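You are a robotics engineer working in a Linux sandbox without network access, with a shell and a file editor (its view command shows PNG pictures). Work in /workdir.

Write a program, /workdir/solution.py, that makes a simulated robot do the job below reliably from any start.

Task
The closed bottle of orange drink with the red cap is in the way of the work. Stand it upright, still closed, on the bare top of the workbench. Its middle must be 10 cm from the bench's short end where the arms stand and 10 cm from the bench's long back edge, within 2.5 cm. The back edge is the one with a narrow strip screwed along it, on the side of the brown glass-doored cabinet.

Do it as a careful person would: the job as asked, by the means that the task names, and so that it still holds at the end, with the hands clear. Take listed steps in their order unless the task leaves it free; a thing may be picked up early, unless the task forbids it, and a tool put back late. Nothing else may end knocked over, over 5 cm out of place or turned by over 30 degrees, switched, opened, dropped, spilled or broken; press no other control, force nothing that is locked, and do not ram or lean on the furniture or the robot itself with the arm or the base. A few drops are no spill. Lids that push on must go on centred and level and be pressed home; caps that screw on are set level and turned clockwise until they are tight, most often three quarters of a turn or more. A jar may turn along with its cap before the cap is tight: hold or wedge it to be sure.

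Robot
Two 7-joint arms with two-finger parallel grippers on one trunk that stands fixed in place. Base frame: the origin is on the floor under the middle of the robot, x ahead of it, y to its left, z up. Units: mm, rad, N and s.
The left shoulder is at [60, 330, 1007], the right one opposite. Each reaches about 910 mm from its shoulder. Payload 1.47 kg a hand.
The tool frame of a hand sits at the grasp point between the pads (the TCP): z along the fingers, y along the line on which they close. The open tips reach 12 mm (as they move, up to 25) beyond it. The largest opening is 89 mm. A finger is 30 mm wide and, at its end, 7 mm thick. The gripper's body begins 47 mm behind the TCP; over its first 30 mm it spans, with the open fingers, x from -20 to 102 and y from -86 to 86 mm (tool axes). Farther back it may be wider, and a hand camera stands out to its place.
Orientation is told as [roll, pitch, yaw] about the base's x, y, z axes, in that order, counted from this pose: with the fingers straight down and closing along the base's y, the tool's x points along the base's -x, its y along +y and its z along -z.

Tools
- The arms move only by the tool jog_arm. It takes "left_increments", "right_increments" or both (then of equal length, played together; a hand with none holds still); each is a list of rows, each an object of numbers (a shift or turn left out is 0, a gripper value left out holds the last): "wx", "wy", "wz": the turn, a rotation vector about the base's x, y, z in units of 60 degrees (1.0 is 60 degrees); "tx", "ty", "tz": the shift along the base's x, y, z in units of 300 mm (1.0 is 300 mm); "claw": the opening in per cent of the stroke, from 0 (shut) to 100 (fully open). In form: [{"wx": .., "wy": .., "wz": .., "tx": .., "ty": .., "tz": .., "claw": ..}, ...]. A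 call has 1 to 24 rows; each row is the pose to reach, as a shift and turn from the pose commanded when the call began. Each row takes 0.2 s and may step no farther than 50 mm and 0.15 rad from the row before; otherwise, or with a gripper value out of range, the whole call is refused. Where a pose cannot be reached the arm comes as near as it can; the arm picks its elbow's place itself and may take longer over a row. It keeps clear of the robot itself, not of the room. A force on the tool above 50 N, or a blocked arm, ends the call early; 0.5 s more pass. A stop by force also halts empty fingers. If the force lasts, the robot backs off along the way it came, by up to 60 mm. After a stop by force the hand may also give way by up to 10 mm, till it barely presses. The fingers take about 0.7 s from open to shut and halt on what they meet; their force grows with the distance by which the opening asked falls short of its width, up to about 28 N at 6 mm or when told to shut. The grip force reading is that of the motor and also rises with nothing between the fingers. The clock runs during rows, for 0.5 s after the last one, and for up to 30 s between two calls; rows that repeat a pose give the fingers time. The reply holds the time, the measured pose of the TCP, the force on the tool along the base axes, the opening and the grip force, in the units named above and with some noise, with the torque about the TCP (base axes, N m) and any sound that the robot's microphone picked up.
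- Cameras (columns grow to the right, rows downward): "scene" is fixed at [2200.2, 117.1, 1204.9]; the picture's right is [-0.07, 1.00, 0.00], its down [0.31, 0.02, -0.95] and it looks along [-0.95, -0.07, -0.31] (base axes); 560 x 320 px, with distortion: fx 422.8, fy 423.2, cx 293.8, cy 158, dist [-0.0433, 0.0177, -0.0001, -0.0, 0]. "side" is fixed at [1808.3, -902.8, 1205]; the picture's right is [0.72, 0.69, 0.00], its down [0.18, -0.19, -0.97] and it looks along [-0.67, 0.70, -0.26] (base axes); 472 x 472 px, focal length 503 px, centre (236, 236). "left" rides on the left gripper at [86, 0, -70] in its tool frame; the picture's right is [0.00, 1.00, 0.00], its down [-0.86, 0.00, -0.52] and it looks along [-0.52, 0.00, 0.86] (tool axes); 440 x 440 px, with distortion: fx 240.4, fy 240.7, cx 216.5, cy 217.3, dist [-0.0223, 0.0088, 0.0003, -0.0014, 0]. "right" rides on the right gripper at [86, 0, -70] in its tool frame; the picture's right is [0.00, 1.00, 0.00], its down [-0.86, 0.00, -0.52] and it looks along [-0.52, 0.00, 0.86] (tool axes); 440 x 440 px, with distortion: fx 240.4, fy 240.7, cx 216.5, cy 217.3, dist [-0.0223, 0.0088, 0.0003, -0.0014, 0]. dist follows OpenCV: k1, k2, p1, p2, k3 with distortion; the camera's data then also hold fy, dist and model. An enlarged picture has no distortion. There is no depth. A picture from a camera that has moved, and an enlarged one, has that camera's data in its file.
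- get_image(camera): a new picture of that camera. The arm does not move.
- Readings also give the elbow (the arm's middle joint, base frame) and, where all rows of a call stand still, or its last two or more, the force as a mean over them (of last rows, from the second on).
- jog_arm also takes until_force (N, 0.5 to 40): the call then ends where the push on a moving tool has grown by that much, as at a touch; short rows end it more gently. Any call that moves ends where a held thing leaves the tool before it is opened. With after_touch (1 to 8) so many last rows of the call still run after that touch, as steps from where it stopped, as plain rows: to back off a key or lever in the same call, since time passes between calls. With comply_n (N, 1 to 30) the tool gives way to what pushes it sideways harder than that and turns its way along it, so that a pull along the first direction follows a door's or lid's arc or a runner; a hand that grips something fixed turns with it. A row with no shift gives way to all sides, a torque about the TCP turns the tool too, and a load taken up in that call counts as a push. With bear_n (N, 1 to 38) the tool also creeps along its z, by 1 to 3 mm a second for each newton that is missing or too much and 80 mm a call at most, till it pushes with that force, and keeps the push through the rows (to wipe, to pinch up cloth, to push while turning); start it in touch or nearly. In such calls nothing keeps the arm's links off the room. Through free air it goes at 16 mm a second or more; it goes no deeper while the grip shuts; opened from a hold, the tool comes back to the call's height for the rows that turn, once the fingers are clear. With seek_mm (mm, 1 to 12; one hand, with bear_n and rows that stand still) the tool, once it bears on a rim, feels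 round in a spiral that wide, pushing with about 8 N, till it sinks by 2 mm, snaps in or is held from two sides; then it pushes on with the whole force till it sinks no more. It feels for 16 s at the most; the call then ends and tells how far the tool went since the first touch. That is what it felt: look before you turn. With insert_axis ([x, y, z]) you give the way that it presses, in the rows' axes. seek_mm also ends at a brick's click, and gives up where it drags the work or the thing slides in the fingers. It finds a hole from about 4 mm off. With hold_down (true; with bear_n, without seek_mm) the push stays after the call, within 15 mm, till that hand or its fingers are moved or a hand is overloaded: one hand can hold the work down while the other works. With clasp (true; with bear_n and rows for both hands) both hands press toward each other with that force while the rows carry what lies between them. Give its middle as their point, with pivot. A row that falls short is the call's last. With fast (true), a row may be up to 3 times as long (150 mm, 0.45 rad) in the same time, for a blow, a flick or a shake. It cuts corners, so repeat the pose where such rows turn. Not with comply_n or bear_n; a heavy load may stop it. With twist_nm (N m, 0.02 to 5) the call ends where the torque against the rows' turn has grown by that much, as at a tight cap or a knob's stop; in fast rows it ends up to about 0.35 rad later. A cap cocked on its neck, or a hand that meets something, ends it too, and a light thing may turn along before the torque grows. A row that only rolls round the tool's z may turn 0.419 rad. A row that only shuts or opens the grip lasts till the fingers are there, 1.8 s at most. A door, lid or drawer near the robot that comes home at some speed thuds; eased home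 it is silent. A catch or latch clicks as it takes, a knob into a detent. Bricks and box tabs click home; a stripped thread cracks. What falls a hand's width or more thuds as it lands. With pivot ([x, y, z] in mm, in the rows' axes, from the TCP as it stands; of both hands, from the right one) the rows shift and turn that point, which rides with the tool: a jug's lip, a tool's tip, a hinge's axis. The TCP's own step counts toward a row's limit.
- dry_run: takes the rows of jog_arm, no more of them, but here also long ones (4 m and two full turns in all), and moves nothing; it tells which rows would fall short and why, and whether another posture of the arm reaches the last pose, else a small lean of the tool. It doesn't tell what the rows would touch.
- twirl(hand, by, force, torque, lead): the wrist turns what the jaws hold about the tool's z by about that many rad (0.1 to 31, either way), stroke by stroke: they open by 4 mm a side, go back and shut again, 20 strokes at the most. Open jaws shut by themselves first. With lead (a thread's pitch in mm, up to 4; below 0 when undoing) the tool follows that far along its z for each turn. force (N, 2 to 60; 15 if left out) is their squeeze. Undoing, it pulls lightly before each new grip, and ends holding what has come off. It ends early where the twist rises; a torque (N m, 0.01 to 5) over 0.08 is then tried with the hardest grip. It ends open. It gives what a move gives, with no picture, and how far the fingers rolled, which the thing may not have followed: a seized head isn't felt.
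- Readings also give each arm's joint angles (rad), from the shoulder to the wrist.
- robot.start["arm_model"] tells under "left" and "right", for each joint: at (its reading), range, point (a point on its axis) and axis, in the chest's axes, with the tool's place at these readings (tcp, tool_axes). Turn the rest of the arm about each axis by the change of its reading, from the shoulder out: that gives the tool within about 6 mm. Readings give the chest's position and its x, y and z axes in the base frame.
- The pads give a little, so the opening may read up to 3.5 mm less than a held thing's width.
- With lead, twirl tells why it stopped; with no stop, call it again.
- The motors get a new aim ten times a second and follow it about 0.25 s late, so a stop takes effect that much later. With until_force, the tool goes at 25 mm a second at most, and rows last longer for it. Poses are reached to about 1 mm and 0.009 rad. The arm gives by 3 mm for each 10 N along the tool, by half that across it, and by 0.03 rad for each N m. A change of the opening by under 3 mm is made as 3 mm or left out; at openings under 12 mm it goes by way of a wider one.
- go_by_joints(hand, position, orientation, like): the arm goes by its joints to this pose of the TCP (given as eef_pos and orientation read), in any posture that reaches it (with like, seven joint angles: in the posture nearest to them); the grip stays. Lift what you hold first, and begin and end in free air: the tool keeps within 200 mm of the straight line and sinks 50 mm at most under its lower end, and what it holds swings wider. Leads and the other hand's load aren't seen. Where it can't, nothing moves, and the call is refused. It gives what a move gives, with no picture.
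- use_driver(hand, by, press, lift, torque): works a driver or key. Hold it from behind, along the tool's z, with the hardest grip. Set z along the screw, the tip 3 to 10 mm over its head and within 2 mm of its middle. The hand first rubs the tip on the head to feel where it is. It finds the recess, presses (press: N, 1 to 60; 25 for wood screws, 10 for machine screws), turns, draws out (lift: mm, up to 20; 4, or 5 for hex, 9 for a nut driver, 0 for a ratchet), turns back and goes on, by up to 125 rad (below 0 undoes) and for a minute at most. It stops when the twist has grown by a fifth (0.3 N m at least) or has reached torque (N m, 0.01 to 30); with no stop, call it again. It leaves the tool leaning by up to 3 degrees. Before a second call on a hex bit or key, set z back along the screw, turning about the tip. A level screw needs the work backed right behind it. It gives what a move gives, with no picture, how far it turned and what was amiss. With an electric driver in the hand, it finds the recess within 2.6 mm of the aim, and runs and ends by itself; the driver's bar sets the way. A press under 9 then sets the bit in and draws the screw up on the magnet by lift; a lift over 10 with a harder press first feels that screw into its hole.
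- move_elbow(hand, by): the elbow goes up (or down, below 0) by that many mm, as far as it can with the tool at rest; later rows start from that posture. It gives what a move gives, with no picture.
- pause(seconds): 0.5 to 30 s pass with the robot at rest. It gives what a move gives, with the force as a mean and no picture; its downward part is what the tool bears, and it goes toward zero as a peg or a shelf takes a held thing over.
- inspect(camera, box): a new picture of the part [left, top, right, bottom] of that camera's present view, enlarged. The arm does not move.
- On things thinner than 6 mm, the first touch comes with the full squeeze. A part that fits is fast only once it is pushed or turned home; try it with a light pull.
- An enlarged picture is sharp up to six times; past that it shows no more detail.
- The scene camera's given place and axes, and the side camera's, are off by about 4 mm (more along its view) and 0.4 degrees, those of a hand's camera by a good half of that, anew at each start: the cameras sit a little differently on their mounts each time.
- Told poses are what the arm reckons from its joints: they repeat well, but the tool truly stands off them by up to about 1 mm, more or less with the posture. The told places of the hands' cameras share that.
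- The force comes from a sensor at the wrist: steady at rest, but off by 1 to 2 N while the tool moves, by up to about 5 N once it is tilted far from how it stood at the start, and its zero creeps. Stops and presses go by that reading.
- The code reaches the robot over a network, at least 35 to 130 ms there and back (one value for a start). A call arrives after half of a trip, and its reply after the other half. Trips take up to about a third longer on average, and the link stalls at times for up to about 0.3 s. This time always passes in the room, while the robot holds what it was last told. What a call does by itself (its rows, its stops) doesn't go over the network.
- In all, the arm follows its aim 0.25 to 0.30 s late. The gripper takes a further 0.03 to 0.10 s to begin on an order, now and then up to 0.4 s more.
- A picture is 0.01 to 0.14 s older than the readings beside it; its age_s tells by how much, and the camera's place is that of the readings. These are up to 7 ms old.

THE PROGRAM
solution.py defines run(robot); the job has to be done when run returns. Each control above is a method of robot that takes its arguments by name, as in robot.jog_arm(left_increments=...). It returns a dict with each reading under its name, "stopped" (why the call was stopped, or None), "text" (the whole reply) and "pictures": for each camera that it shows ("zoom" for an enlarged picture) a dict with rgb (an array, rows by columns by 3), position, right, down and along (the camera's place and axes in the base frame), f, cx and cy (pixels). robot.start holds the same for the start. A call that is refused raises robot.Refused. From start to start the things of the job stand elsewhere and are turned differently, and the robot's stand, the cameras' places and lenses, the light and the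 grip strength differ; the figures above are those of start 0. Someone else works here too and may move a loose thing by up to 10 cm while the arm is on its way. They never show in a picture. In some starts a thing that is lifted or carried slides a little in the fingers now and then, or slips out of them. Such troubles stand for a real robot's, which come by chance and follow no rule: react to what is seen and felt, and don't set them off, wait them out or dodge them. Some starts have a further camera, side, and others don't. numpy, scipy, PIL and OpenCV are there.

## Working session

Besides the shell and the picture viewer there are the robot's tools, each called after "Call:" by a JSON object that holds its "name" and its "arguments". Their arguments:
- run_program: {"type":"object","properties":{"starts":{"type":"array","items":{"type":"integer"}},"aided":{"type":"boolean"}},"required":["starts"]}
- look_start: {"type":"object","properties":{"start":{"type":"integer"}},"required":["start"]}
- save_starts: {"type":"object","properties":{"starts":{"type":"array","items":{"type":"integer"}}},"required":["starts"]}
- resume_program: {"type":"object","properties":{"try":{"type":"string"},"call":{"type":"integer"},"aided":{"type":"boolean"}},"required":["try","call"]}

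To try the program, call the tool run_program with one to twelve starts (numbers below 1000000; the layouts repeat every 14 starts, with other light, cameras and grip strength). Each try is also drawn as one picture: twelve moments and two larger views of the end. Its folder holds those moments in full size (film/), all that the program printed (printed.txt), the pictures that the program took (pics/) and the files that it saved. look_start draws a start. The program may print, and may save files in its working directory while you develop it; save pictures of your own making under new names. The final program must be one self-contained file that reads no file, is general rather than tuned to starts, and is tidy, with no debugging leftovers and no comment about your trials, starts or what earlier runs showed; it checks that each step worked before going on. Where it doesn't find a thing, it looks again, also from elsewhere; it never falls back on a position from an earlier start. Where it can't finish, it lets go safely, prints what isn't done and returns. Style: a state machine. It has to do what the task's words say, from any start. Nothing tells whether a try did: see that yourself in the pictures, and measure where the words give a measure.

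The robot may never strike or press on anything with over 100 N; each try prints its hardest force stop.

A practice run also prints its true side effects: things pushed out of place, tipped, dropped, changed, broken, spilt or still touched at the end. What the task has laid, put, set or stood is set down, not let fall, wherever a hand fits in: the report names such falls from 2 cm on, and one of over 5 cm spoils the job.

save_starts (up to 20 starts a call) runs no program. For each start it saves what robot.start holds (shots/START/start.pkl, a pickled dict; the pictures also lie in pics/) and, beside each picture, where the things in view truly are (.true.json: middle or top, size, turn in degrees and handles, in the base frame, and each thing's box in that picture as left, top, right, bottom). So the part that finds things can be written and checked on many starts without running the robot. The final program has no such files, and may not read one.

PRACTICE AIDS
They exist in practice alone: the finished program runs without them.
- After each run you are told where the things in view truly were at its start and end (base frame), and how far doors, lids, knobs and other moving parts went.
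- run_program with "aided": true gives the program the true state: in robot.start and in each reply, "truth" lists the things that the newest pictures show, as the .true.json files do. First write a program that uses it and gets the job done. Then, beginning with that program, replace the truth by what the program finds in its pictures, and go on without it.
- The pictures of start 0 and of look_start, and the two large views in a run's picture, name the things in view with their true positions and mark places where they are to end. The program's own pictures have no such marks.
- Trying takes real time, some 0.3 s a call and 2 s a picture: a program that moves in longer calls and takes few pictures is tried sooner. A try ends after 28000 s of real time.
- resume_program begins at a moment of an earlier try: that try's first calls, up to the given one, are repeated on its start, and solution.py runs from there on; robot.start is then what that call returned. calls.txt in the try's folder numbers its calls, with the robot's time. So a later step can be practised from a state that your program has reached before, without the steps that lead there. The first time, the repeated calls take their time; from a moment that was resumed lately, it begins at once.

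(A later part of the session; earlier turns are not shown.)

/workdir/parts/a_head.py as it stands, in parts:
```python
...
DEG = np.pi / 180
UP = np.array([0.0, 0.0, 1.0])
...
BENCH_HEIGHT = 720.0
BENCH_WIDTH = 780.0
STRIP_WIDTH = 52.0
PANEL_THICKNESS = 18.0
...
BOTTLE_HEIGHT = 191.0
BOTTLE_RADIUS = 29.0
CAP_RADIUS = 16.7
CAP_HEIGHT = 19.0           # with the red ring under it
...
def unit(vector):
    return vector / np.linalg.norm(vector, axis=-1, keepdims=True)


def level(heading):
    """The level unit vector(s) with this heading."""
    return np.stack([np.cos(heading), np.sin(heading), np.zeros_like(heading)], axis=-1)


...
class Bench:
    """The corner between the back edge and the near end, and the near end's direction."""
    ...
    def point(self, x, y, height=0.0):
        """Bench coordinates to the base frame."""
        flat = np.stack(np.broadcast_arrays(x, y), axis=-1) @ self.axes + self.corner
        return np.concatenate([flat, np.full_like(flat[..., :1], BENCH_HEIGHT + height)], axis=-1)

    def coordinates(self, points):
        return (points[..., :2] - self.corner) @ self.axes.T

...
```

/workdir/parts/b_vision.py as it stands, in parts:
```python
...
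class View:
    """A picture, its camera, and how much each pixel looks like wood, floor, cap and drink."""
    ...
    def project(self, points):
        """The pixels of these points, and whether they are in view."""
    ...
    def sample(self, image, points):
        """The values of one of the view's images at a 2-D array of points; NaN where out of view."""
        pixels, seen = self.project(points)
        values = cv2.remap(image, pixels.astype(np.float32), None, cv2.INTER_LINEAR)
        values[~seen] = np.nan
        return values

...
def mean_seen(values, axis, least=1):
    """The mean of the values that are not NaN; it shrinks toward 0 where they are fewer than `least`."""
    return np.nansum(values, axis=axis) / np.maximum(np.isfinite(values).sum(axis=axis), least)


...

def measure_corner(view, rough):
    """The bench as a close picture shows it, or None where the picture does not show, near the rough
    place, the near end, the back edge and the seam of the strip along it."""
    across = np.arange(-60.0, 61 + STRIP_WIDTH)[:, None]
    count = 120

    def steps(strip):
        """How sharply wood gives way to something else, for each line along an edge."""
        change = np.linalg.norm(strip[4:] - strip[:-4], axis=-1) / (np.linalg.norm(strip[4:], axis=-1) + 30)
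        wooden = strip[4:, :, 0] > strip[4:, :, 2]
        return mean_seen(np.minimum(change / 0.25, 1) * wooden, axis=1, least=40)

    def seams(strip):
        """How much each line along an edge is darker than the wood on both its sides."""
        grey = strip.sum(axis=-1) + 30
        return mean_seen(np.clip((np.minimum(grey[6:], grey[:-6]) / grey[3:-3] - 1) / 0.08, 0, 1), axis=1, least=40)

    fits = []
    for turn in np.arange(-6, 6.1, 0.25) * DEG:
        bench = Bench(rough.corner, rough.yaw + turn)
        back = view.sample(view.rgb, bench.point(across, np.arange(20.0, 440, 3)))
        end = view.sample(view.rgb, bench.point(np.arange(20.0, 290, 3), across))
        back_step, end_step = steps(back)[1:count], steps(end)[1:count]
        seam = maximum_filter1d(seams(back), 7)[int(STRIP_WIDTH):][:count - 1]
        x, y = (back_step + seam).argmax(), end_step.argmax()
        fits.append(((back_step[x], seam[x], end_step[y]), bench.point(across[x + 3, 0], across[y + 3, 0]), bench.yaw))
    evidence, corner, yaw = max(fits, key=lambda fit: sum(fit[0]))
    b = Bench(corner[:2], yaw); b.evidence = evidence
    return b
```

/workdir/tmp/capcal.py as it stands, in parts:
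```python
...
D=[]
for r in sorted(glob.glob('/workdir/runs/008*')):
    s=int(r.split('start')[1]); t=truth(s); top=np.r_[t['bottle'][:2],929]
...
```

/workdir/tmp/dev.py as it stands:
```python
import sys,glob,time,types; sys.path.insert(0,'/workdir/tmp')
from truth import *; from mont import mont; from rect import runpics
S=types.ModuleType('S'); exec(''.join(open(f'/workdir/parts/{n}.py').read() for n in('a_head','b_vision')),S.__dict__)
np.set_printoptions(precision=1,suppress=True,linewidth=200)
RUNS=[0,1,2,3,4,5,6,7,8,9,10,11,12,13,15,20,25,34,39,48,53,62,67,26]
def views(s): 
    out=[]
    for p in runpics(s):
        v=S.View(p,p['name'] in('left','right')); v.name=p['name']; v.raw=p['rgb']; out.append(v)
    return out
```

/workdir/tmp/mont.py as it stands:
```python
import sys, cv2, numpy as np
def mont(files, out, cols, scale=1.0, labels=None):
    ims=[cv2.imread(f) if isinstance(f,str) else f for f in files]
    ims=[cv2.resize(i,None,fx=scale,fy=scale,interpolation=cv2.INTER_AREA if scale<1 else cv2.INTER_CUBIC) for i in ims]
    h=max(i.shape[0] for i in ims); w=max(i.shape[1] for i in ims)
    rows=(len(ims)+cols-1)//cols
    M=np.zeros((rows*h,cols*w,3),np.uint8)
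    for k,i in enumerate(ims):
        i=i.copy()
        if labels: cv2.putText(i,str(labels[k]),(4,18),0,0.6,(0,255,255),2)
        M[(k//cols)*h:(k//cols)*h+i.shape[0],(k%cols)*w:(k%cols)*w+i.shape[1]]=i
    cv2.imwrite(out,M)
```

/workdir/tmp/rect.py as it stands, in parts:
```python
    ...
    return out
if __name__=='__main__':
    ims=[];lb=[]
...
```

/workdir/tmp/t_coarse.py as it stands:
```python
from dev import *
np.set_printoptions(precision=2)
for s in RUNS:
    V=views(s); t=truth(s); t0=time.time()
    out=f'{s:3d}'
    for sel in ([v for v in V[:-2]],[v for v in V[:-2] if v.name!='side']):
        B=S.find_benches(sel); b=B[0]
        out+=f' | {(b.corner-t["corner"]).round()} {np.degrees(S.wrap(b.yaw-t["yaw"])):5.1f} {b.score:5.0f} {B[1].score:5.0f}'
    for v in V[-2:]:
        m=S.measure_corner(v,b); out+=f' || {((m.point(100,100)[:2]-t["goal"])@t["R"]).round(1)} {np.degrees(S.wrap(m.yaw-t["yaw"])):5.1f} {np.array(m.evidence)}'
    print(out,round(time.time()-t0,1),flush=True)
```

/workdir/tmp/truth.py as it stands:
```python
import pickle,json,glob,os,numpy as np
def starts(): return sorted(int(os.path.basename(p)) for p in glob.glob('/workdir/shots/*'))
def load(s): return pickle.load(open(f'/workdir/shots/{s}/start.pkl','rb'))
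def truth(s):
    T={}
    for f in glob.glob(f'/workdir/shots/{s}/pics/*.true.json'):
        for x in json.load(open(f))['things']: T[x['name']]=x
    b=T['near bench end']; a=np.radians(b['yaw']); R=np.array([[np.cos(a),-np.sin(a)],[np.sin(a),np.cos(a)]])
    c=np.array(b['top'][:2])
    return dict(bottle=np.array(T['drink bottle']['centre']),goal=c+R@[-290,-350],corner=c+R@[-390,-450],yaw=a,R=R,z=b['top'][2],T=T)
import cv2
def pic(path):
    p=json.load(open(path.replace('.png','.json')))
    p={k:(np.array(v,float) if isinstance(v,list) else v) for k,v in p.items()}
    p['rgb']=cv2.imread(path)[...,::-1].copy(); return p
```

```bash
cd /workdir && python - <<'EOF'
s=open('parts/b_vision.py').read()
i=s.index('def measure_corner')
s=s[:i]+'''def measure_corner(view, rough):
    """The bench as a close picture shows it, or None where the picture does not show, near the rough
    place, the near end, the back edge and the seam of the strip along it."""
    across = np.arange(-70.0, 130)          # the lines tried, 1 mm apart
    near = np.abs(across) <= 60

    def steps(lines):
        """How sharply wood gives way to something else at each line."""
        inside, outside = np.roll(lines, -2, axis=0), np.roll(lines, 2, axis=0)
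        change = np.linalg.norm(inside - outside, axis=-1) / (np.linalg.norm(inside, axis=-1) + 30)
        return mean_seen(np.minimum(change / 0.25, 1) * (inside[..., 0] > inside[..., 2]), axis=1, least=40)

    def seams(lines):
        """How much each line is darker than the wood on both its sides."""
        grey = lines.sum(axis=-1) + 30
        sides = np.minimum(np.roll(grey, -4, axis=0), np.roll(grey, 4, axis=0))
        return mean_seen(np.clip((sides / grey - 1) / 0.08, 0, 1), axis=1, least=40)

    fits = []
    for turn in np.arange(-6, 6.1, 0.25) * DEG:
        bench = Bench(rough.corner, rough.yaw + turn)
        back = view.sample(view.rgb, bench.point(across[:, None], np.arange(20.0, 440, 3)))
        end = view.sample(view.rgb, bench.point(np.arange(20.0, 290, 3), across[:, None]))
        back_step, end_step = steps(back), steps(end)
        seam = np.roll(maximum_filter1d(seams(back), 5), -int(STRIP_WIDTH))
        x, y = np.argmax((back_step + seam) * near), np.argmax(end_step * near)
        fits.append(((back_step[x], seam[x], end_step[y]), Bench(bench.point(across[x], across[y])[:2], bench.yaw)))
    evidence, bench = max(fits, key=lambda fit: sum(fit[0]))
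    bench.evidence = evidence
    return bench
'''
open('parts/b_vision.py','w').write(s)
EOF
cd tmp && python t_coarse.py
```

```text
  0 | [13.  4.]   0.0  1840   834 | [13.  4.]   0.0  1895   863 || [0.  5.3]   0.0 [0.99 1.   0.94] || [0.  5.3]   0.0 [0.89 1.   0.91] 2.7
  1 | [7. 9.]   0.0  1888   849 | [7. 9.]   0.0  1909   851 || [-1.7  5.6]   0.0 [0.99 1.   0.91] || [-1.3  7.2]  -0.2 [0.99 1.   0.93] 2.7
  2 | [3. 4.]   0.0  1836   872 | [3. 4.]   0.0  1864   904 || [-6.   8.2]   0.0 [0.96 1.   0.93] || [-7.   8.2]   0.0 [0.89 1.   0.9 ] 2.7
  3 | [3. 4.]   0.0  1860   822 | [3. 4.]   0.0  1838   759 || [-3.   7.2]   0.0 [1.   1.   0.93] || [-3.6  7.8]  -0.2 [0.99 1.   0.93] 2.7
  4 | [2. 4.]   0.0  1893   893 | [2. 4.]   0.0  1992   968 || [-2.7  5.5]   0.0 [0.94 1.   0.92] || [-1.7  7.5]   0.0 [0.81 1.   0.93] 2.6
  5 | [2. 4.]   0.0  1913  1007 | [2. 4.]   0.0  2054  1079 || [-2.3  2.1]  -0.2 [0.9  1.   0.95] || [-2.3  3.1]  -0.2 [0.71 1.   0.9 ] 2.7
  6 | [-10.  10.]  -2.5  1277   745 | [-10.  10.]  -2.5  1480   793 || [ 0. -1.]   0.0 [0.98 1.   0.94] || [ 0. -1.]   0.0 [0.84 1.   0.99] 2.7
  7 | [ 2. -6.]   0.0  1951  1087 | [2. 4.]   0.0  2054  1139 || [-2.7  3.5]   0.0 [0.98 1.   0.94] || [-3.7  2.5]   0.0 [0.97 1.   0.95] 2.7
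  8 | [3. 4.]   0.0  1740   847 | [3. 4.]   0.0  1771   844 || [-2.6  2.8]  -0.2 [0.98 1.   0.97] || [-1.6  3.8]  -0.2 [0.94 1.   0.97] 2.9
  9 | [-3. -1.]   0.0  1787   825 | [-3. -1.]   0.0  1843   786 || [-2.7  0.5]   0.0 [0.97 1.   0.93] || [-3.3  0. ]  -0.2 [0.92 1.   0.92] 2.9
 10 | [ 7. -1.]   0.0  1922   963 | [ 7. -1.]   0.0  1966   941 || [1.3 0.5]   0.0 [0.99 1.   0.94] || [1.3 0.5]   0.0 [0.98 1.   0.92] 3.0
 11 | [-9. -6.]   0.0  1607   931 | [-9. -6.]   0.0  1449  1036 || [-1.8  3.4]  -0.5 [0.89 1.   0.9 ] || [-1.4  1. ]  -0.8 [0.66 1.   0.88] 2.9
 12 | [-3. -2.]   0.0  1973  1013 | [-3. -2.]   0.0  2049  1043 || [-0.   2.7]   0.0 [0.98 1.   0.95] || [-0.   2.7]   0.0 [0.93 1.   0.97] 2.8
 13 | [-3. -1.]   0.0  1932   840 | [-3. -1.]   0.0  1989   829 || [-0.2  4.9]   0.2 [0.97 1.   0.91] || [-0.7  4.5]   0.0 [0.89 1.   0.9 ] 2.9
 15 | [-3. -1.]   0.0  1892   950 | [-3. -1.]   0.0  1891   927 || [-0.7  3.5]   0.0 [0.76 1.   0.76] || [-0.7  3.5]   0.0 [0.65 1.   0.83] 2.8
 20 | [ 0. 20.]  -2.5  1345   964 | [ 0. 20.]  -2.5  1328   956 || [-3.6  6.6]  -0.3 [0.98 1.   0.94] || [-2.6  7.6]  -0.3 [0.99 1.   0.95] 2.9
 25 | [1. 4.]   0.0  1798  1020 | [ 1. -6.]   0.0  1549  1056 || [-4.2  4.6]   0.3 [0.86 1.   0.93] || [-4.2  1.6]   0.3 [0.64 1.   0.81] 2.8
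 34 | [-10.  10.]  -2.5  1425   770 | [ 0. 10.]  -2.5  1588   892 || [-0.4  2.4]   0.3 [0.91 1.   0.88] || [-0.4  3.4]   0.3 [0.68 1.   0.86] 2.9
 39 | [-9.  4.]   0.0  1759   984 | [-9.  4.]   0.0  1567   939 || [-0.3  0.5]   0.3 [0.98 1.   0.87] || [3.2 2. ]   0.5 [0.87 0.98 0.97] 2.8
 48 | [-10.  10.]  -2.5  1333   823 | [-10.  10.]  -2.5  1451   827 || [0.2 5. ]   0.5 [0.89 1.   0.96] || [1.2 5. ]   0.5 [0.85 1.   0.95] 2.8
 53 | [ 1. -6.]   0.0  1277  1009 | [ 1. -6.]   0.0  1161   944 || [0.8 3.7]   0.3 [0.95 1.   0.82] || [4.2 6.2]   0.0 [0.76 0.93 0.91] 2.7
 62 | [-10.  10.]  -2.5  1596   837 | [ 0. 10.]  -2.5  1643   894 || [0.6 3.4]   0.3 [0.91 1.   0.89] || [1.6 3.4]   0.3 [0.69 1.   0.89] 2.8
 67 | [ 1. -6.]   0.0  1544   827 | [ 1. -6.]   0.0  1348   827 || [-1.8  5.2]   0.0 [0.91 1.   0.93] || [-2.4  3.8]  -0.3 [0.69 1.   0.84] 2.8
 26 | [-3. -2.]   0.0  2062  1001 | [-3. -2.]   0.0  2132   971 || [-3.   4.7]   0.0 [0.96 1.   0.92] || [-1.   4.7]   0.0 [0.87 1.   0.94] 2.8
```

```bash
cd /workdir && python - <<'EOF'
s=open('parts/a_head.py').read()
s=s.rstrip('\n')+'''

    def holds(self, point, margin):
        """Whether a point is over the bench, or less than `margin` beside it."""
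        x, y = self.coordinates(point)
        return -margin < x < BENCH_WIDTH + margin and -margin < y


class Bottle:
    """The middle of the cap's top, and the direction from the foot to it."""

    def __init__(self, top, axis=UP):
        self.top, self.axis = top, axis

    def point(self, height):
        """The point(s) of the axis at this distance from the foot."""
        return self.top + np.multiply.outer(np.subtract(height, BOTTLE_HEIGHT), self.axis)

    @property
    def upright(self):
        return self.axis[2] > 0.7
'''
open('parts/a_head.py','w').write(s)
s=open('parts/b_vision.py').read()
s=s.rstrip('\n')+'''


def red_patches(view):
    """The outline of each red patch, the direction to it, and its distance if it were the cap."""
    outlines, _ = cv2.findContours(np.uint8(view.redness > 0.3), cv2.RETR_EXTERNAL, cv2.CHAIN_APPROX_NONE)
    for outline in sorted(outlines, key=len, reverse=True)[:12]:
        if len(outline) >= 8:
            rays = view.rays(outline)
            middle = unit(rays.mean(axis=0))
            spread = np.linalg.norm(rays - middle, axis=1).mean() + 0.5 / view.focal[0]
            yield outline[:, 0], middle, CAP_RADIUS / spread


def likeness(view, bottle):
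    """How much the view shows this bottle, 0 to 1: a red cap, and orange that ends at its sides."""
    body = bottle.point(np.linspace(20, 125, 8))
    side = (BOTTLE_RADIUS + 16) * unit(np.cross(bottle.axis, body - view.position))
    middle, *sides = view.sample(view.juice, np.array([body, body + side, body - side]))
    contrast = np.clip((middle - np.fmax(*sides)) / 0.08, 0, 1) * (middle > 0.1)
    cap = view.sample(view.redness, bottle.point([[BOTTLE_HEIGHT - CAP_HEIGHT / 2]]))
    return mean_seen(contrast, axis=0, least=4) * (0.4 + 0.6 * (cap[0, 0] > 0.25))


def find_bottle(views, bench):
    """The bottle, standing or lying on the bench or the panel, or None."""
    guesses = []
    for view in views:
        for (_, ray, distance), support in product(red_patches(view), (0, PANEL_THICKNESS)):
            for height, axes in ((BOTTLE_HEIGHT - CAP_HEIGHT / 2, [UP]),
                                 (BOTTLE_RADIUS, level(np.arange(0, 360, 6) * DEG))):
                reach = (BENCH_HEIGHT + support + height - view.position[2]) / ray[2]
                cap = view.position + reach * ray
                if 0.6 < reach / distance < 1.5 and bench.holds(cap, 200):
                    guesses += [Bottle(cap + axis * CAP_HEIGHT / 2, axis) for axis in axes]
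    scores = [sum(likeness(view, guess) for view in views) for guess in guesses]
    find_bottle.all = sorted(zip(scores, guesses), key=lambda e: -e[0])
    return guesses[np.argmax(scores)] if max(scores, default=0) > 0.7 else None


def measure_cap(view, expected, within):
    """The cap's top from its outline in a close picture, if it is so near to that of the expected
    bottle; else None."""
    angles = np.linspace(0, 2 * np.pi, 60, endpoint=False)
    normals = np.c_[np.cos(angles), np.sin(angles)]
    first = unit(np.cross(expected.axis, view.axes[2]))
    ring = CAP_RADIUS * normals @ [first, np.cross(expected.axis, first)]
    rims = np.concatenate([ring, ring - CAP_HEIGHT * expected.axis])

    def misses(top, outline):
        """How many pixels each point of the outline lies outside the cap's."""
        extent = (view.project(top + rims)[0] @ normals.T).max(axis=0)
        return (outline @ normals.T - extent).max(axis=1) + 0.5

    for outline, ray, distance in red_patches(view):
        guess = view.position + distance * ray + expected.axis * CAP_HEIGHT / 2
        outline = outline[((outline > 0) & (outline < np.array(view.rgb.shape[1::-1]) - 1)).all(axis=1)]
        if len(outline) > 40 and np.linalg.norm(guess - expected.top) < within + 0.3 * distance:
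            fit = least_squares(misses, guess, args=(outline,), loss="soft_l1", f_scale=0.5)
            fit = least_squares(misses, fit.x, args=(outline,), loss="cauchy", f_scale=0.7)
            measure_cap.last = (fit.fun, outline)
            if np.mean(np.abs(fit.fun) < 1.5) > 0.6 and np.linalg.norm(fit.x - expected.top) < within:
                return fit.x
    return None
'''
open('parts/b_vision.py','w').write(s)
EOF
cat > tmp/t_bottle.py <<'EOF'
from dev import *
np.set_printoptions(precision=2)
for s in RUNS:
    V=views(s); t=truth(s); t0=time.time(); top=np.r_[t['bottle'][:2],929]; bench=S.Bench(t['corner'],t['yaw'])
    out=f'{s:3d}'
    for sel in (V[:-2],[v for v in V[-6:-2]],[v for v in V if v.name=='scene']):
        b=S.find_bottle(sel,bench); A=S.find_bottle.all
        wrong=max([sc for sc,g in A if not g.upright or np.linalg.norm(g.top-top)>100],default=0)
        out+=f' | {None if b is None else (b.top-top).round()} {b and b.upright} {A[0][0] if A else 0:4.1f} {wrong:4.1f} n={len(A)}'
    for v in V[-6:-2]:
        m=S.measure_cap(v,S.Bottle(top),100)
        if m is not None: out+=f' || {(m-top).round(1)}'
    print(out,round(time.time()-t0,1),flush=True)
EOF
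cd tmp && python t_bottle.py
```

```text
  0 | [4. 5. 0.] True  4.3  0.0 n=68 | [4. 5. 0.] True  1.9  0.0 n=4 | [-68. -11. -18.] True  1.0  0.0 n=2 || [-4.6  5.9  3. ] || [11.3  7.7 -5.8] 0.1
  1 | [-13.  -2.   0.] True  3.9  0.0 n=8 | None None  0.7  0.0 n=2 | [-78.   4. -18.] True  1.0  0.0 n=2 || [ 4.2  0.9 -5.3] 0.0
  2 | [-5.  9.  0.] True  3.4  0.3 n=128 | [ 21.  -4. -18.] True  1.0  0.0 n=2 | [-73. -52. -18.] True  1.0  0.0 n=2 || [ 19.3  -3.  -16.6] 0.1
  3 | [-9. -6.  0.] True  3.4  1.0 n=8 | [8. 4. 0.] True  0.9  0.0 n=2 | [-108.   39.  -18.] True  1.0  1.0 n=2 || [ 8.5  3.8 -0.1] 0.0
  4 | [-5. -3.  0.] True  4.1  1.0 n=10 | [1. 0. 0.] True  1.9  0.0 n=4 | [-140. -198.  -18.] True  1.0  1.0 n=2 || [ 13.   3. -10.] || [ 4.5 -2.3 -4.5] 0.0
  5 | [1. 7. 0.] True  3.3  1.0 n=68 | [ 11.  -2. -18.] True  0.9  0.0 n=62 | [-106.  -66.  -18.] True  1.0  1.0 n=2 || [ 2.4 -1.5 -5.9] 0.1
  6 | [ 7. -6.  0.] True  3.9  1.0 n=188 | [ 11.   9. -18.] True  0.9  0.0 n=2 | [-89. 123. -18.] True  1.0  1.0 n=122 || [-2.4 -5.3  0.6] 0.2
  7 | [1. 2. 0.] True  3.3  1.1 n=128 | [1. 2. 0.] True  0.9  0.0 n=2 | [-30. -41. -18.] True  1.0  0.0 n=2 || [ 6.   0.5 -5.8] 0.1
  8 | [3. 2. 0.] True  3.3  1.0 n=8 | [3. 2. 0.] True  1.0  0.0 n=2 | [-63. -40. -18.] True  1.0  0.0 n=2 || [ 4.6  1.8 -3.1] 0.0
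  9 | [-3. -2.  0.] True  4.0  1.1 n=128 | [-3. -2.  0.] True  2.0  0.0 n=4 | [-66. 126. -18.] True  1.0  1.0 n=122 || [ 5.5  6.6 -4.8] || [ 3.9 -5.2 -6.6] 0.1
 10 | [-6.  2.  0.] True  3.6  0.0 n=8 | [ 8. -2.  0.] True  1.1  0.0 n=2 | [-45. -86. -18.] True  1.0  0.0 n=2 || [-3.4 -1.7 10.2] 0.0
 11 | [2. 1. 0.] True  3.2  0.5 n=368 | [2. 1. 0.] True  1.2  0.0 n=2 | [-20. -86. -18.] True  1.0  0.5 n=122 || [ 7.6  2.3 -7.9] 0.4
 12 | [10. -1.  0.] True  4.3  1.2 n=310 | [ 13.  -9. -18.] True  2.0  1.0 n=124 | [-40. -32. -18.] True  1.0  0.0 n=2 || [ 13.    7.1 -19.4] 0.4
 13 | [-1.  4.  0.] True  3.9  0.4 n=256 | [-1.  4.  0.] True  1.9  0.0 n=4 | [-32.  40. -18.] True  1.0  0.4 n=126 || [ 4.9  2.2 -1.7] || [ 6.4 -1.4 -9.7] 0.3
 15 | [-0.  5.  0.] True  3.9  1.0 n=8 | [-1.  1.  0.] True  0.9  0.0 n=2 | [-97. -57. -18.] True  1.0  1.0 n=2 || [  8.6  -3.3 -15.8] 0.0
 20 | [3. 4. 0.] True  3.9  1.0 n=8 | [3. 4. 0.] True  0.9  0.0 n=2 | [ -40. -107.  -18.] True  1.0  1.0 n=2 || [ 5.3  6.7 -3.7] 0.0
 25 | [-6. -3.  0.] True  3.4  0.0 n=126 | [ 6. -1.  0.] True  1.2  0.0 n=2 | [-40. -55. -18.] True  1.0  0.0 n=2 || [ 9.1  0.5 -4.5] 0.1
 34 | [-8.  3.  0.] True  4.0  0.4 n=374 | [ 12.  15. -18.] True  0.9  0.0 n=2 | [-14. -84. -18.] True  1.0  0.0 n=124 || [ 0.1  1.7 -0.9] 0.4
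 39 | [-10. -14.   0.] True  3.4  0.1 n=246 | [-2.  1.  0.] True  1.3  0.0 n=2 | [-48.  33. -18.] True  1.0  0.0 n=242 || [ 3.9  2.3 -9.4] 0.3
 48 | [-21.  -5.   0.] True  4.0  0.0 n=68 | [-2. -4.  0.] True  1.0  0.0 n=2 | [-93. -18. -18.] True  1.0  0.0 n=62 || [  6.3   5.1 -11.6] 0.1
 53 | [ 2. -2.  0.] True  3.3  1.0 n=6 | [ 2. -0.  0.] True  1.3  0.0 n=2 | [-87. 120. -18.] True  1.0  1.0 n=2 || [ 4.5  0.4 -3.5] 0.0
 62 | [-5.  5.  0.] True  4.0  0.0 n=130 | [3. 1. 0.] True  0.9  0.0 n=2 | [ -9. -79. -18.] True  1.0  0.0 n=124 || [2.2 0.3 0.2] 0.1
 67 | [-0. -1.  0.] True  3.2  0.0 n=128 | [-0. -1.  0.] True  1.2  0.0 n=2 | [-73.  62. -18.] True  1.0  0.0 n=2 || [ 0.9 -0.4 -2.2] 0.1
 26 | [-0.  9.  0.] True  4.8  0.9 n=130 | [ 15.  -8. -18.] True  1.9  0.8 n=124 | [-39. -44. -18.] True  1.0  0.0 n=2 || [ 7.9  2.5 -8.3] 0.2
```

```bash
cd /workdir && cat runs/008_start14/printed.txt | head -40; ls runs/008_start14/pics | tr '\n' ' '; cat runs/008_start14/calls.txt | cut -c1-150 | head -50; python - <<'EOF'
import sys,glob; sys.path.insert(0,'tmp')
from mont import mont
f=sorted(glob.glob('runs/008_start14/pics/*_right.png'))
mont(f,'tmp/m.png',5,0.8,[x.split('/')[-1] for x in f])
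EOF
```

```text
park 2.4  [ 413. -209. 1043.] 0.0 88.9 [([875.0, -82.0, 832.0], 0)] 
like [ 0.16  0.56 -0.08  1.7   2.05  0.73 -2.32]
go 5.8  [ 775. -172.  958.] -0.4 88.9 [([875.0, -82.0, 832.0], 0)] 
over 6.8  [ 776. -170.  958.] -1.1 88.9 [([875.0, -82.0, 832.0], 0)] 
over 8.0  [ 775. -172.  909.] -0.5 88.9 [([875.0, -82.0, 832.0], 0)] 
pre 9.2  [ 790. -158.  877.] -1.2 88.9 [([875.0, -82.0, 832.0], 0)] 
near 10.3  [ 832. -122.  864.] -0.5 88.9 [([875.0, -82.0, 832.0], 0)] 
in 11.8  [872. -84. 848.] -0.4 88.9 [([875.0, -82.0, 832.0], 0)] 
zero 12.9  [872. -84. 848.] -0.6 88.9 [([875.0, -82.0, 832.0], 0)] 
shut 14.7  [872. -85. 848.] 1.7 47.3 [([876.0, -81.0, 832.0], 0)] 
lift 16.5  [872. -84. 871.] -4.9 46.9 [([875.0, -80.0, 848.0], 8)] 
weigh 17.6  [872. -84. 871.] -4.6 46.9 [([875.0, -81.0, 848.0], 8)] 
carry 19.7  [752. -56. 874.] -4.7 46.9 [([754.0, -52.0, 847.0], 9)] 
carry 21.8  [630. -27. 874.] -4.4 46.9 [([632.0, -22.0, 847.0], 9)] 
carry 23.9  [510.   3. 873.] -4.5 46.9 [([510.0, 8.0, 846.0], 9)] 
carry 26.0  [390.  31. 872.] -4.4 46.9 [([388.0, 36.0, 845.0], 9)] 
weigh 27.2  [389.  32. 872.] -4.4 46.9 [([388.0, 36.0, 846.0], 9)] 
down 29.2 stopped in row 7 (right hand): the force on the tool changed by as much as was asked; the  [390.  32. 845.] -4.5 46.9 [([389.0, 33.0, 819.0], 11)] 
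weigh 30.3  [390.  32. 845.] -4.2 46.9 [([390.0, 33.0, 819.0], 11)] 
open 31.6  [390.  32. 846.] -0.5 88.9 [([390.0, 55.0, 815.0], 4)] 
back 32.8  [415. -45. 866.] -0.5 88.9 [([384.0, 51.0, 814.0], 0)] 
back 34.3  [431. -91. 956.] -0.7 88.9 [([384.0, 51.0, 814.0], 0)] 
000_left.json 000_left.png 000_right.json 000_right.png 000_scene.json 000_scene.png 000_side.json 000_side.png 004_scene.json 004_scene.png 005_right.json 005_right.png 007_scene.json 007_scene.png 008_right.json 008_right.png 011_right.json 011_right.png 013_right.json 013_right.png 015_right.json 015_right.png 019_right.json 019_right.png 022_right.json 022_right.png 025_right.json 025_right.png 027_right.json 027_right.png 029_right.json 029_right.png 032_right.json 032_right.png 036_right.json 036_right.png 040_right.json 040_right.png 042_right.json 042_right.png 1 2.4 s jog_arm
2 5.8 s go_by_joints
3 5.9 s get_image
4 6.0 s get_image
5 6.8 s jog_arm
6 6.9 s get_image
7 7.0 s get_image
8 8.0 s jog_arm
9 9.2 s jog_arm
10 9.2 s get_image
11 10.3 s jog_arm
12 10.3 s get_image
13 11.8 s jog_arm
14 11.8 s get_image
15 12.9 s pause
16 14.7 s jog_arm
17 14.8 s get_image
18 16.5 s jog_arm
19 17.6 s pause
20 17.7 s get_image
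21 19.7 s jog_arm
22 19.8 s get_image
23 21.8 s jog_arm
24 21.9 s get_image
25 23.9 s jog_arm
26 24.0 s get_image
27 26.0 s jog_arm
28 26.1 s get_image
29 27.2 s pause
30 29.2 s jog_arm
31 30.3 s pause
32 30.4 s get_image
33 31.6 s jog_arm
34 32.8 s jog_arm
35 32.9 s get_image
36 34.3 s jog_arm
37 34.4 s get_image
```

View /workdir/tmp/m.png

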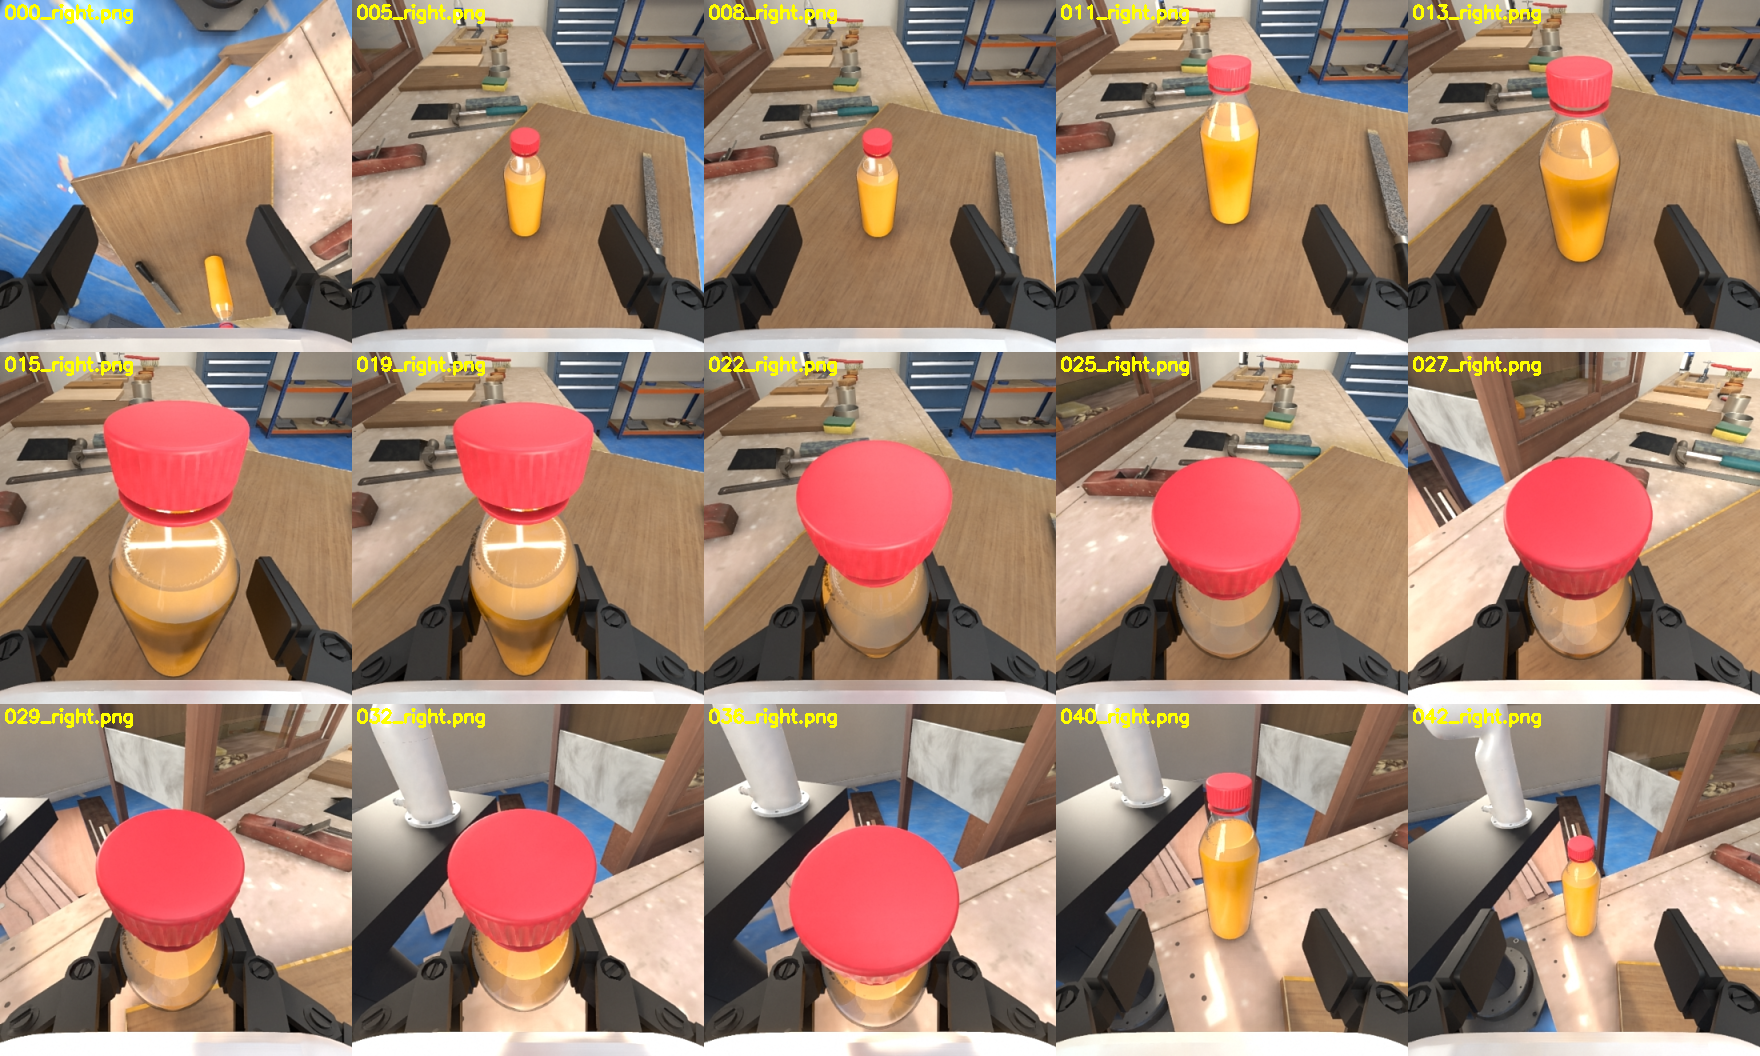

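```bash
cd /workdir && cat > tmp/t_cap.py <<'EOF'
from dev import *
import re
from scipy.optimize import least_squares
np.set_printoptions(precision=2)
A=np.linspace(0,2*np.pi,90,endpoint=False); N=np.c_[np.cos(A),np.sin(A)]
D=[]
for r in sorted(glob.glob('/workdir/runs/008*')):
    s=int(r.split('start')[1]); t=truth(s)
    L=[l for l in open(r+'/printed.txt') if '[([' in l]
    F=sorted(glob.glob(r+'/pics/*_right.png'))[1:]
    names=['go','over','pre','near','in','shut','weigh','carry','carry','carry','carry','weigh','back','back']
    # pair pictures with the printed line nearest in hand position
    P=[(l.split()[0],np.array(re.search(r'\[\s*([-\d. ]+)\]',l).group(1).split(),float),eval(l[l.index('[(['):])[0]) for l in L]
    j=0
    for f in F:
        p=pic(f); v=S.View(p,True); v.raw=p['rgb']
        R=np.array([v.axes[1]*-.86+v.axes[2]*-.52,v.axes[0],v.axes[1]*-.52+v.axes[2]*.86]).T
        tcp=v.position-R@[86,0,-70]
        n=int(f.split('/')[-1][:3])
        k=[i for i in range(j,len(P)) if np.linalg.norm(P[i][1]-tcp)<2.5]
        if not k: continue
        k=k[0]; 
        if P[k][0]=='zero': k+=1
        if P[k][0] in('lift','down'): k+=1
        j=k+1
        o=[o for o,_,d in S.red_patches(v) if d<330]
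        if not o: continue
        D.append(dict(s=s,v=v,name=P[k][0],centre=np.array(P[k][2][0]),tilt=P[k][2][1],o=o[0],y=R[:,1],tcp=tcp,f=f))
def miss(v,o,top,axis,rings,off):
    a=S.unit(np.cross(axis,v.axes[2])); ring=N@[a,np.cross(axis,a)]
    P=np.concatenate([top+r*ring-h*axis for r,h in rings])
    ext=(v.project(P)[0]@N.T).max(0)
    return ((o-off[0])@N.T-ext).max(1)+off[1]
def axis_of(d,a): return S.Rotation.from_rotvec(d['y']*a).apply(S.UP)
if __name__=='__main__':
    C=[d for d in D if d['tilt']==0 and d['name'] in('go','pre','near','in','weigh')]
    SS=sorted({d['s'] for d in C}); print(len(D),len(C))
    def rings(x): return [(x[0],0),(x[1],x[2]),(x[1],x[3]),(x[4],x[5])]
    def res(x):
        o=x[9:].reshape(-1,3); out=[]
        for d in C:
            st=max(1,len(d['o'])//60)
            out.append(miss(d['v'],d['o'][::st],d['centre']+[0,0,97+x[8]]+o[SS.index(d['s'])]@d['v'].axes+d.get('e',0),S.UP,rings(x),x[6:8])*min(1,np.linalg.norm(d['centre']+[0,0,97]-d['v'].position)/200))
        return np.concatenate(out+[o.ravel()*0.5])
    x=least_squares(res,np.r_[16,16.5,1,15,16,19,-.3,.5,0,np.zeros(3*len(SS))],loss='soft_l1',f_scale=.5,max_nfev=15).x
    print(x[:9]); print(x[9:].reshape(-1,3).T)
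    np.save('/workdir/tmp/capx.npy',x)
    for d in D:
        if d['name'] in('shut','weigh','carry'):
            g=np.r_[d['tcp']+[0,0,80],0]
            f=lambda q:miss(d['v'],d['o'],q[:3],axis_of(d,q[3]/100),rings(x),x[6:8])
            q=least_squares(f,g,loss='soft_l1').x; q=least_squares(f,q,loss='cauchy',f_scale=1).x
            ax=axis_of(d,q[3]/100)
            if d['tilt']>0 or d['name']=='shut': print(d['s'],d['name'],d['tilt'],round(np.degrees(q[3]/100),1),q[:3]-97*ax-d['centre'],round(np.median(abs(f(q))),2))
EOF
cd tmp && time python t_cap.py
```

```text
168 61
[15.95 17.23  1.45 12.79 16.77 19.72 -0.24  0.85  1.55]
[[-4.36  1.93 -1.92 -2.1   0.24  1.52 -0.25 -0.65 -2.89 -3.45 -2.21 -0.13]
 [-2.61 -1.79  0.95 -1.33 -2.61  0.82 -1.76 -2.82  1.1   0.11  1.52 -1.27]
 [-1.98  3.87  5.23  1.17 -0.38  4.75  0.9  -1.91  4.46  1.36  6.21 -1.4 ]]
10 shut 0 -0.7 [1.08 0.78 3.37] 0.7
10 weigh 1 -0.9 [1.03 1.15 3.77] 0.7
10 carry 1 -1.4 [1.19 0.81 3.23] 0.67
10 carry 1 -0.5 [0.97 2.12 3.21] 0.71
10 carry 1 -1.3 [0.2  1.39 3.27] 0.66
10 carry 1 0.1 [-0.7   2.89  3.32] 0.62
12 shut 0 -0.7 [ 2.07  0.12 -2.58] 0.58
12 weigh 1 -0.7 [ 2.82  0.06 -2.02] 0.53
12 carry 1 0.3 [ 2.27  2.61 -3.01] 0.46
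13 shut 0 -1.3 [-0.68  0.52  2.4 ] 0.57
14 shut 0 -0.7 [-1.76  0.17  4.83] 0.51
14 weigh 8 7.9 [-0.92  0.11  5.03] 0.69
14 carry 9 7.3 [-2.04 -1.63  4.74] 0.71
14 carry 9 9.3 [-1.62  0.17  4.92] 0.73
14 carry 9 8.8 [-0.71 -0.35  4.21] 0.77
14 carry 9 8.2 [ 0.4  -1.43  4.92] 0.73
14 weigh 11 13.7 [-1.23  3.22  4.88] 0.68
15 shut 1 -1.9 [ 0.11  1.68 -1.81] 0.4
15 weigh 1 -2.1 [-0.12  1.94 -2.05] 0.4
15 carry 1 -1.6 [-0.83  2.34 -1.42] 0.48
15 carry 1 -1.5 [-0.87  3.58 -2.23] 0.75
15 carry 1 -3.3 [-2.41 -0.3  -1.09] 0.72
15 carry 1 0.9 [-3.98  6.55 -2.12] 0.94
15 weigh 1 -0.3 [-3.24  4.22 -2.2 ] 0.85
16 shut 0 0.1 [-0.76  3.18  0.26] 0.53
17 shut 0 -1.2 [ 0.87  1.84 -3.87] 0.43
18 shut 0 -1.0 [ 0.   -0.16  3.55] 0.62
18 weigh 1 -1.3 [-0.94 -1.18  3.31] 0.57
18 carry 1 -1.1 [-0.28  0.2   3.01] 0.59
18 carry 1 -1.5 [-0.12 -1.4   3.1 ] 0.6
18 carry 1 -0.9 [-0.4   0.15  3.52] 0.7
3 shut 0 -0.1 [-1.75  3.64  4.53] 0.61
4 shut 0 -1.3 [3.69 1.35 0.21] 0.56
4 weigh 1 -1.2 [ 3.89  1.78 -0.14] 0.65
4 carry 1 0.5 [ 0.11  6.15 -0.58] 0.68
4 weigh 1 0.0 [-0.67  5.52  0.11] 0.59
7 shut 0 -1.1 [-0.05  3.66 -2.78] 0.44
7 weigh 1 -1.1 [ 0.75  2.65 -2.58] 0.42
7 carry 1 -0.9 [-0.24  3.87 -2.64] 0.61
7 carry 1 -0.9 [-0.54  3.7  -2.67] 0.56
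7 carry 1 -2.1 [-2.51  1.08 -2.13] 0.7
8 shut 0 -0.9 [-0.73  2.    1.68] 0.51
8 weigh 1 -1.9 [-2.17  1.03  1.94] 0.54
real	0m9.387s
user	0m9.804s
sys	0m0.853s
```

```bash
cd /workdir/tmp && cat > t_cap2.py <<'EOF'
from t_cap import *
x=np.load('capx.npy')
def rings(x): return [(x[0],0),(x[1],x[2]),(x[1],x[3]),(x[4],x[5])]
ims=[]
for d in [d for d in D if d['s'] in(15,14,7) and d['name'] in('shut','carry')][:15]:
    if len(ims)>=12: break
    v=d['v']; g=np.r_[d['tcp']+[0,0,80],0]
    f=lambda q:miss(v,d['o'],q[:3],axis_of(d,q[3]/100),rings(x),x[6:8])
    q=least_squares(f,g,loss='soft_l1').x; q=least_squares(f,q,loss='cauchy',f_scale=1).x; ax=axis_of(d,q[3]/100)
    c=d['o'].mean(0); k=2.0; M=np.array([[k,0,225-k*c[0]],[0,k,225-k*c[1]]])
    im=cv2.warpAffine(v.raw[...,::-1].copy(),M,(450,450))
    for u in d['o']: cv2.circle(im,tuple((M@np.r_[u,1]).round().astype(int)),0,(255,255,0),-1)
    a=S.unit(np.cross(ax,v.axes[2])); ring=N@[a,np.cross(ax,a)]
    for r,h in rings(x):
        for u in v.project(q[:3]+r*ring-h*ax)[0]+x[6]: cv2.circle(im,tuple((M@np.r_[u,1]).round().astype(int)),1,(0,255,0),-1)
    cv2.putText(im,f"{d['s']} {d['tilt']} {np.degrees(q[3]/100):.1f}",(5,20),0,.6,(255,255,255),2); ims.append(im)
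mont(ims,'m.png',4)
EOF
python t_cap2.py
```

```text
(no output)
```

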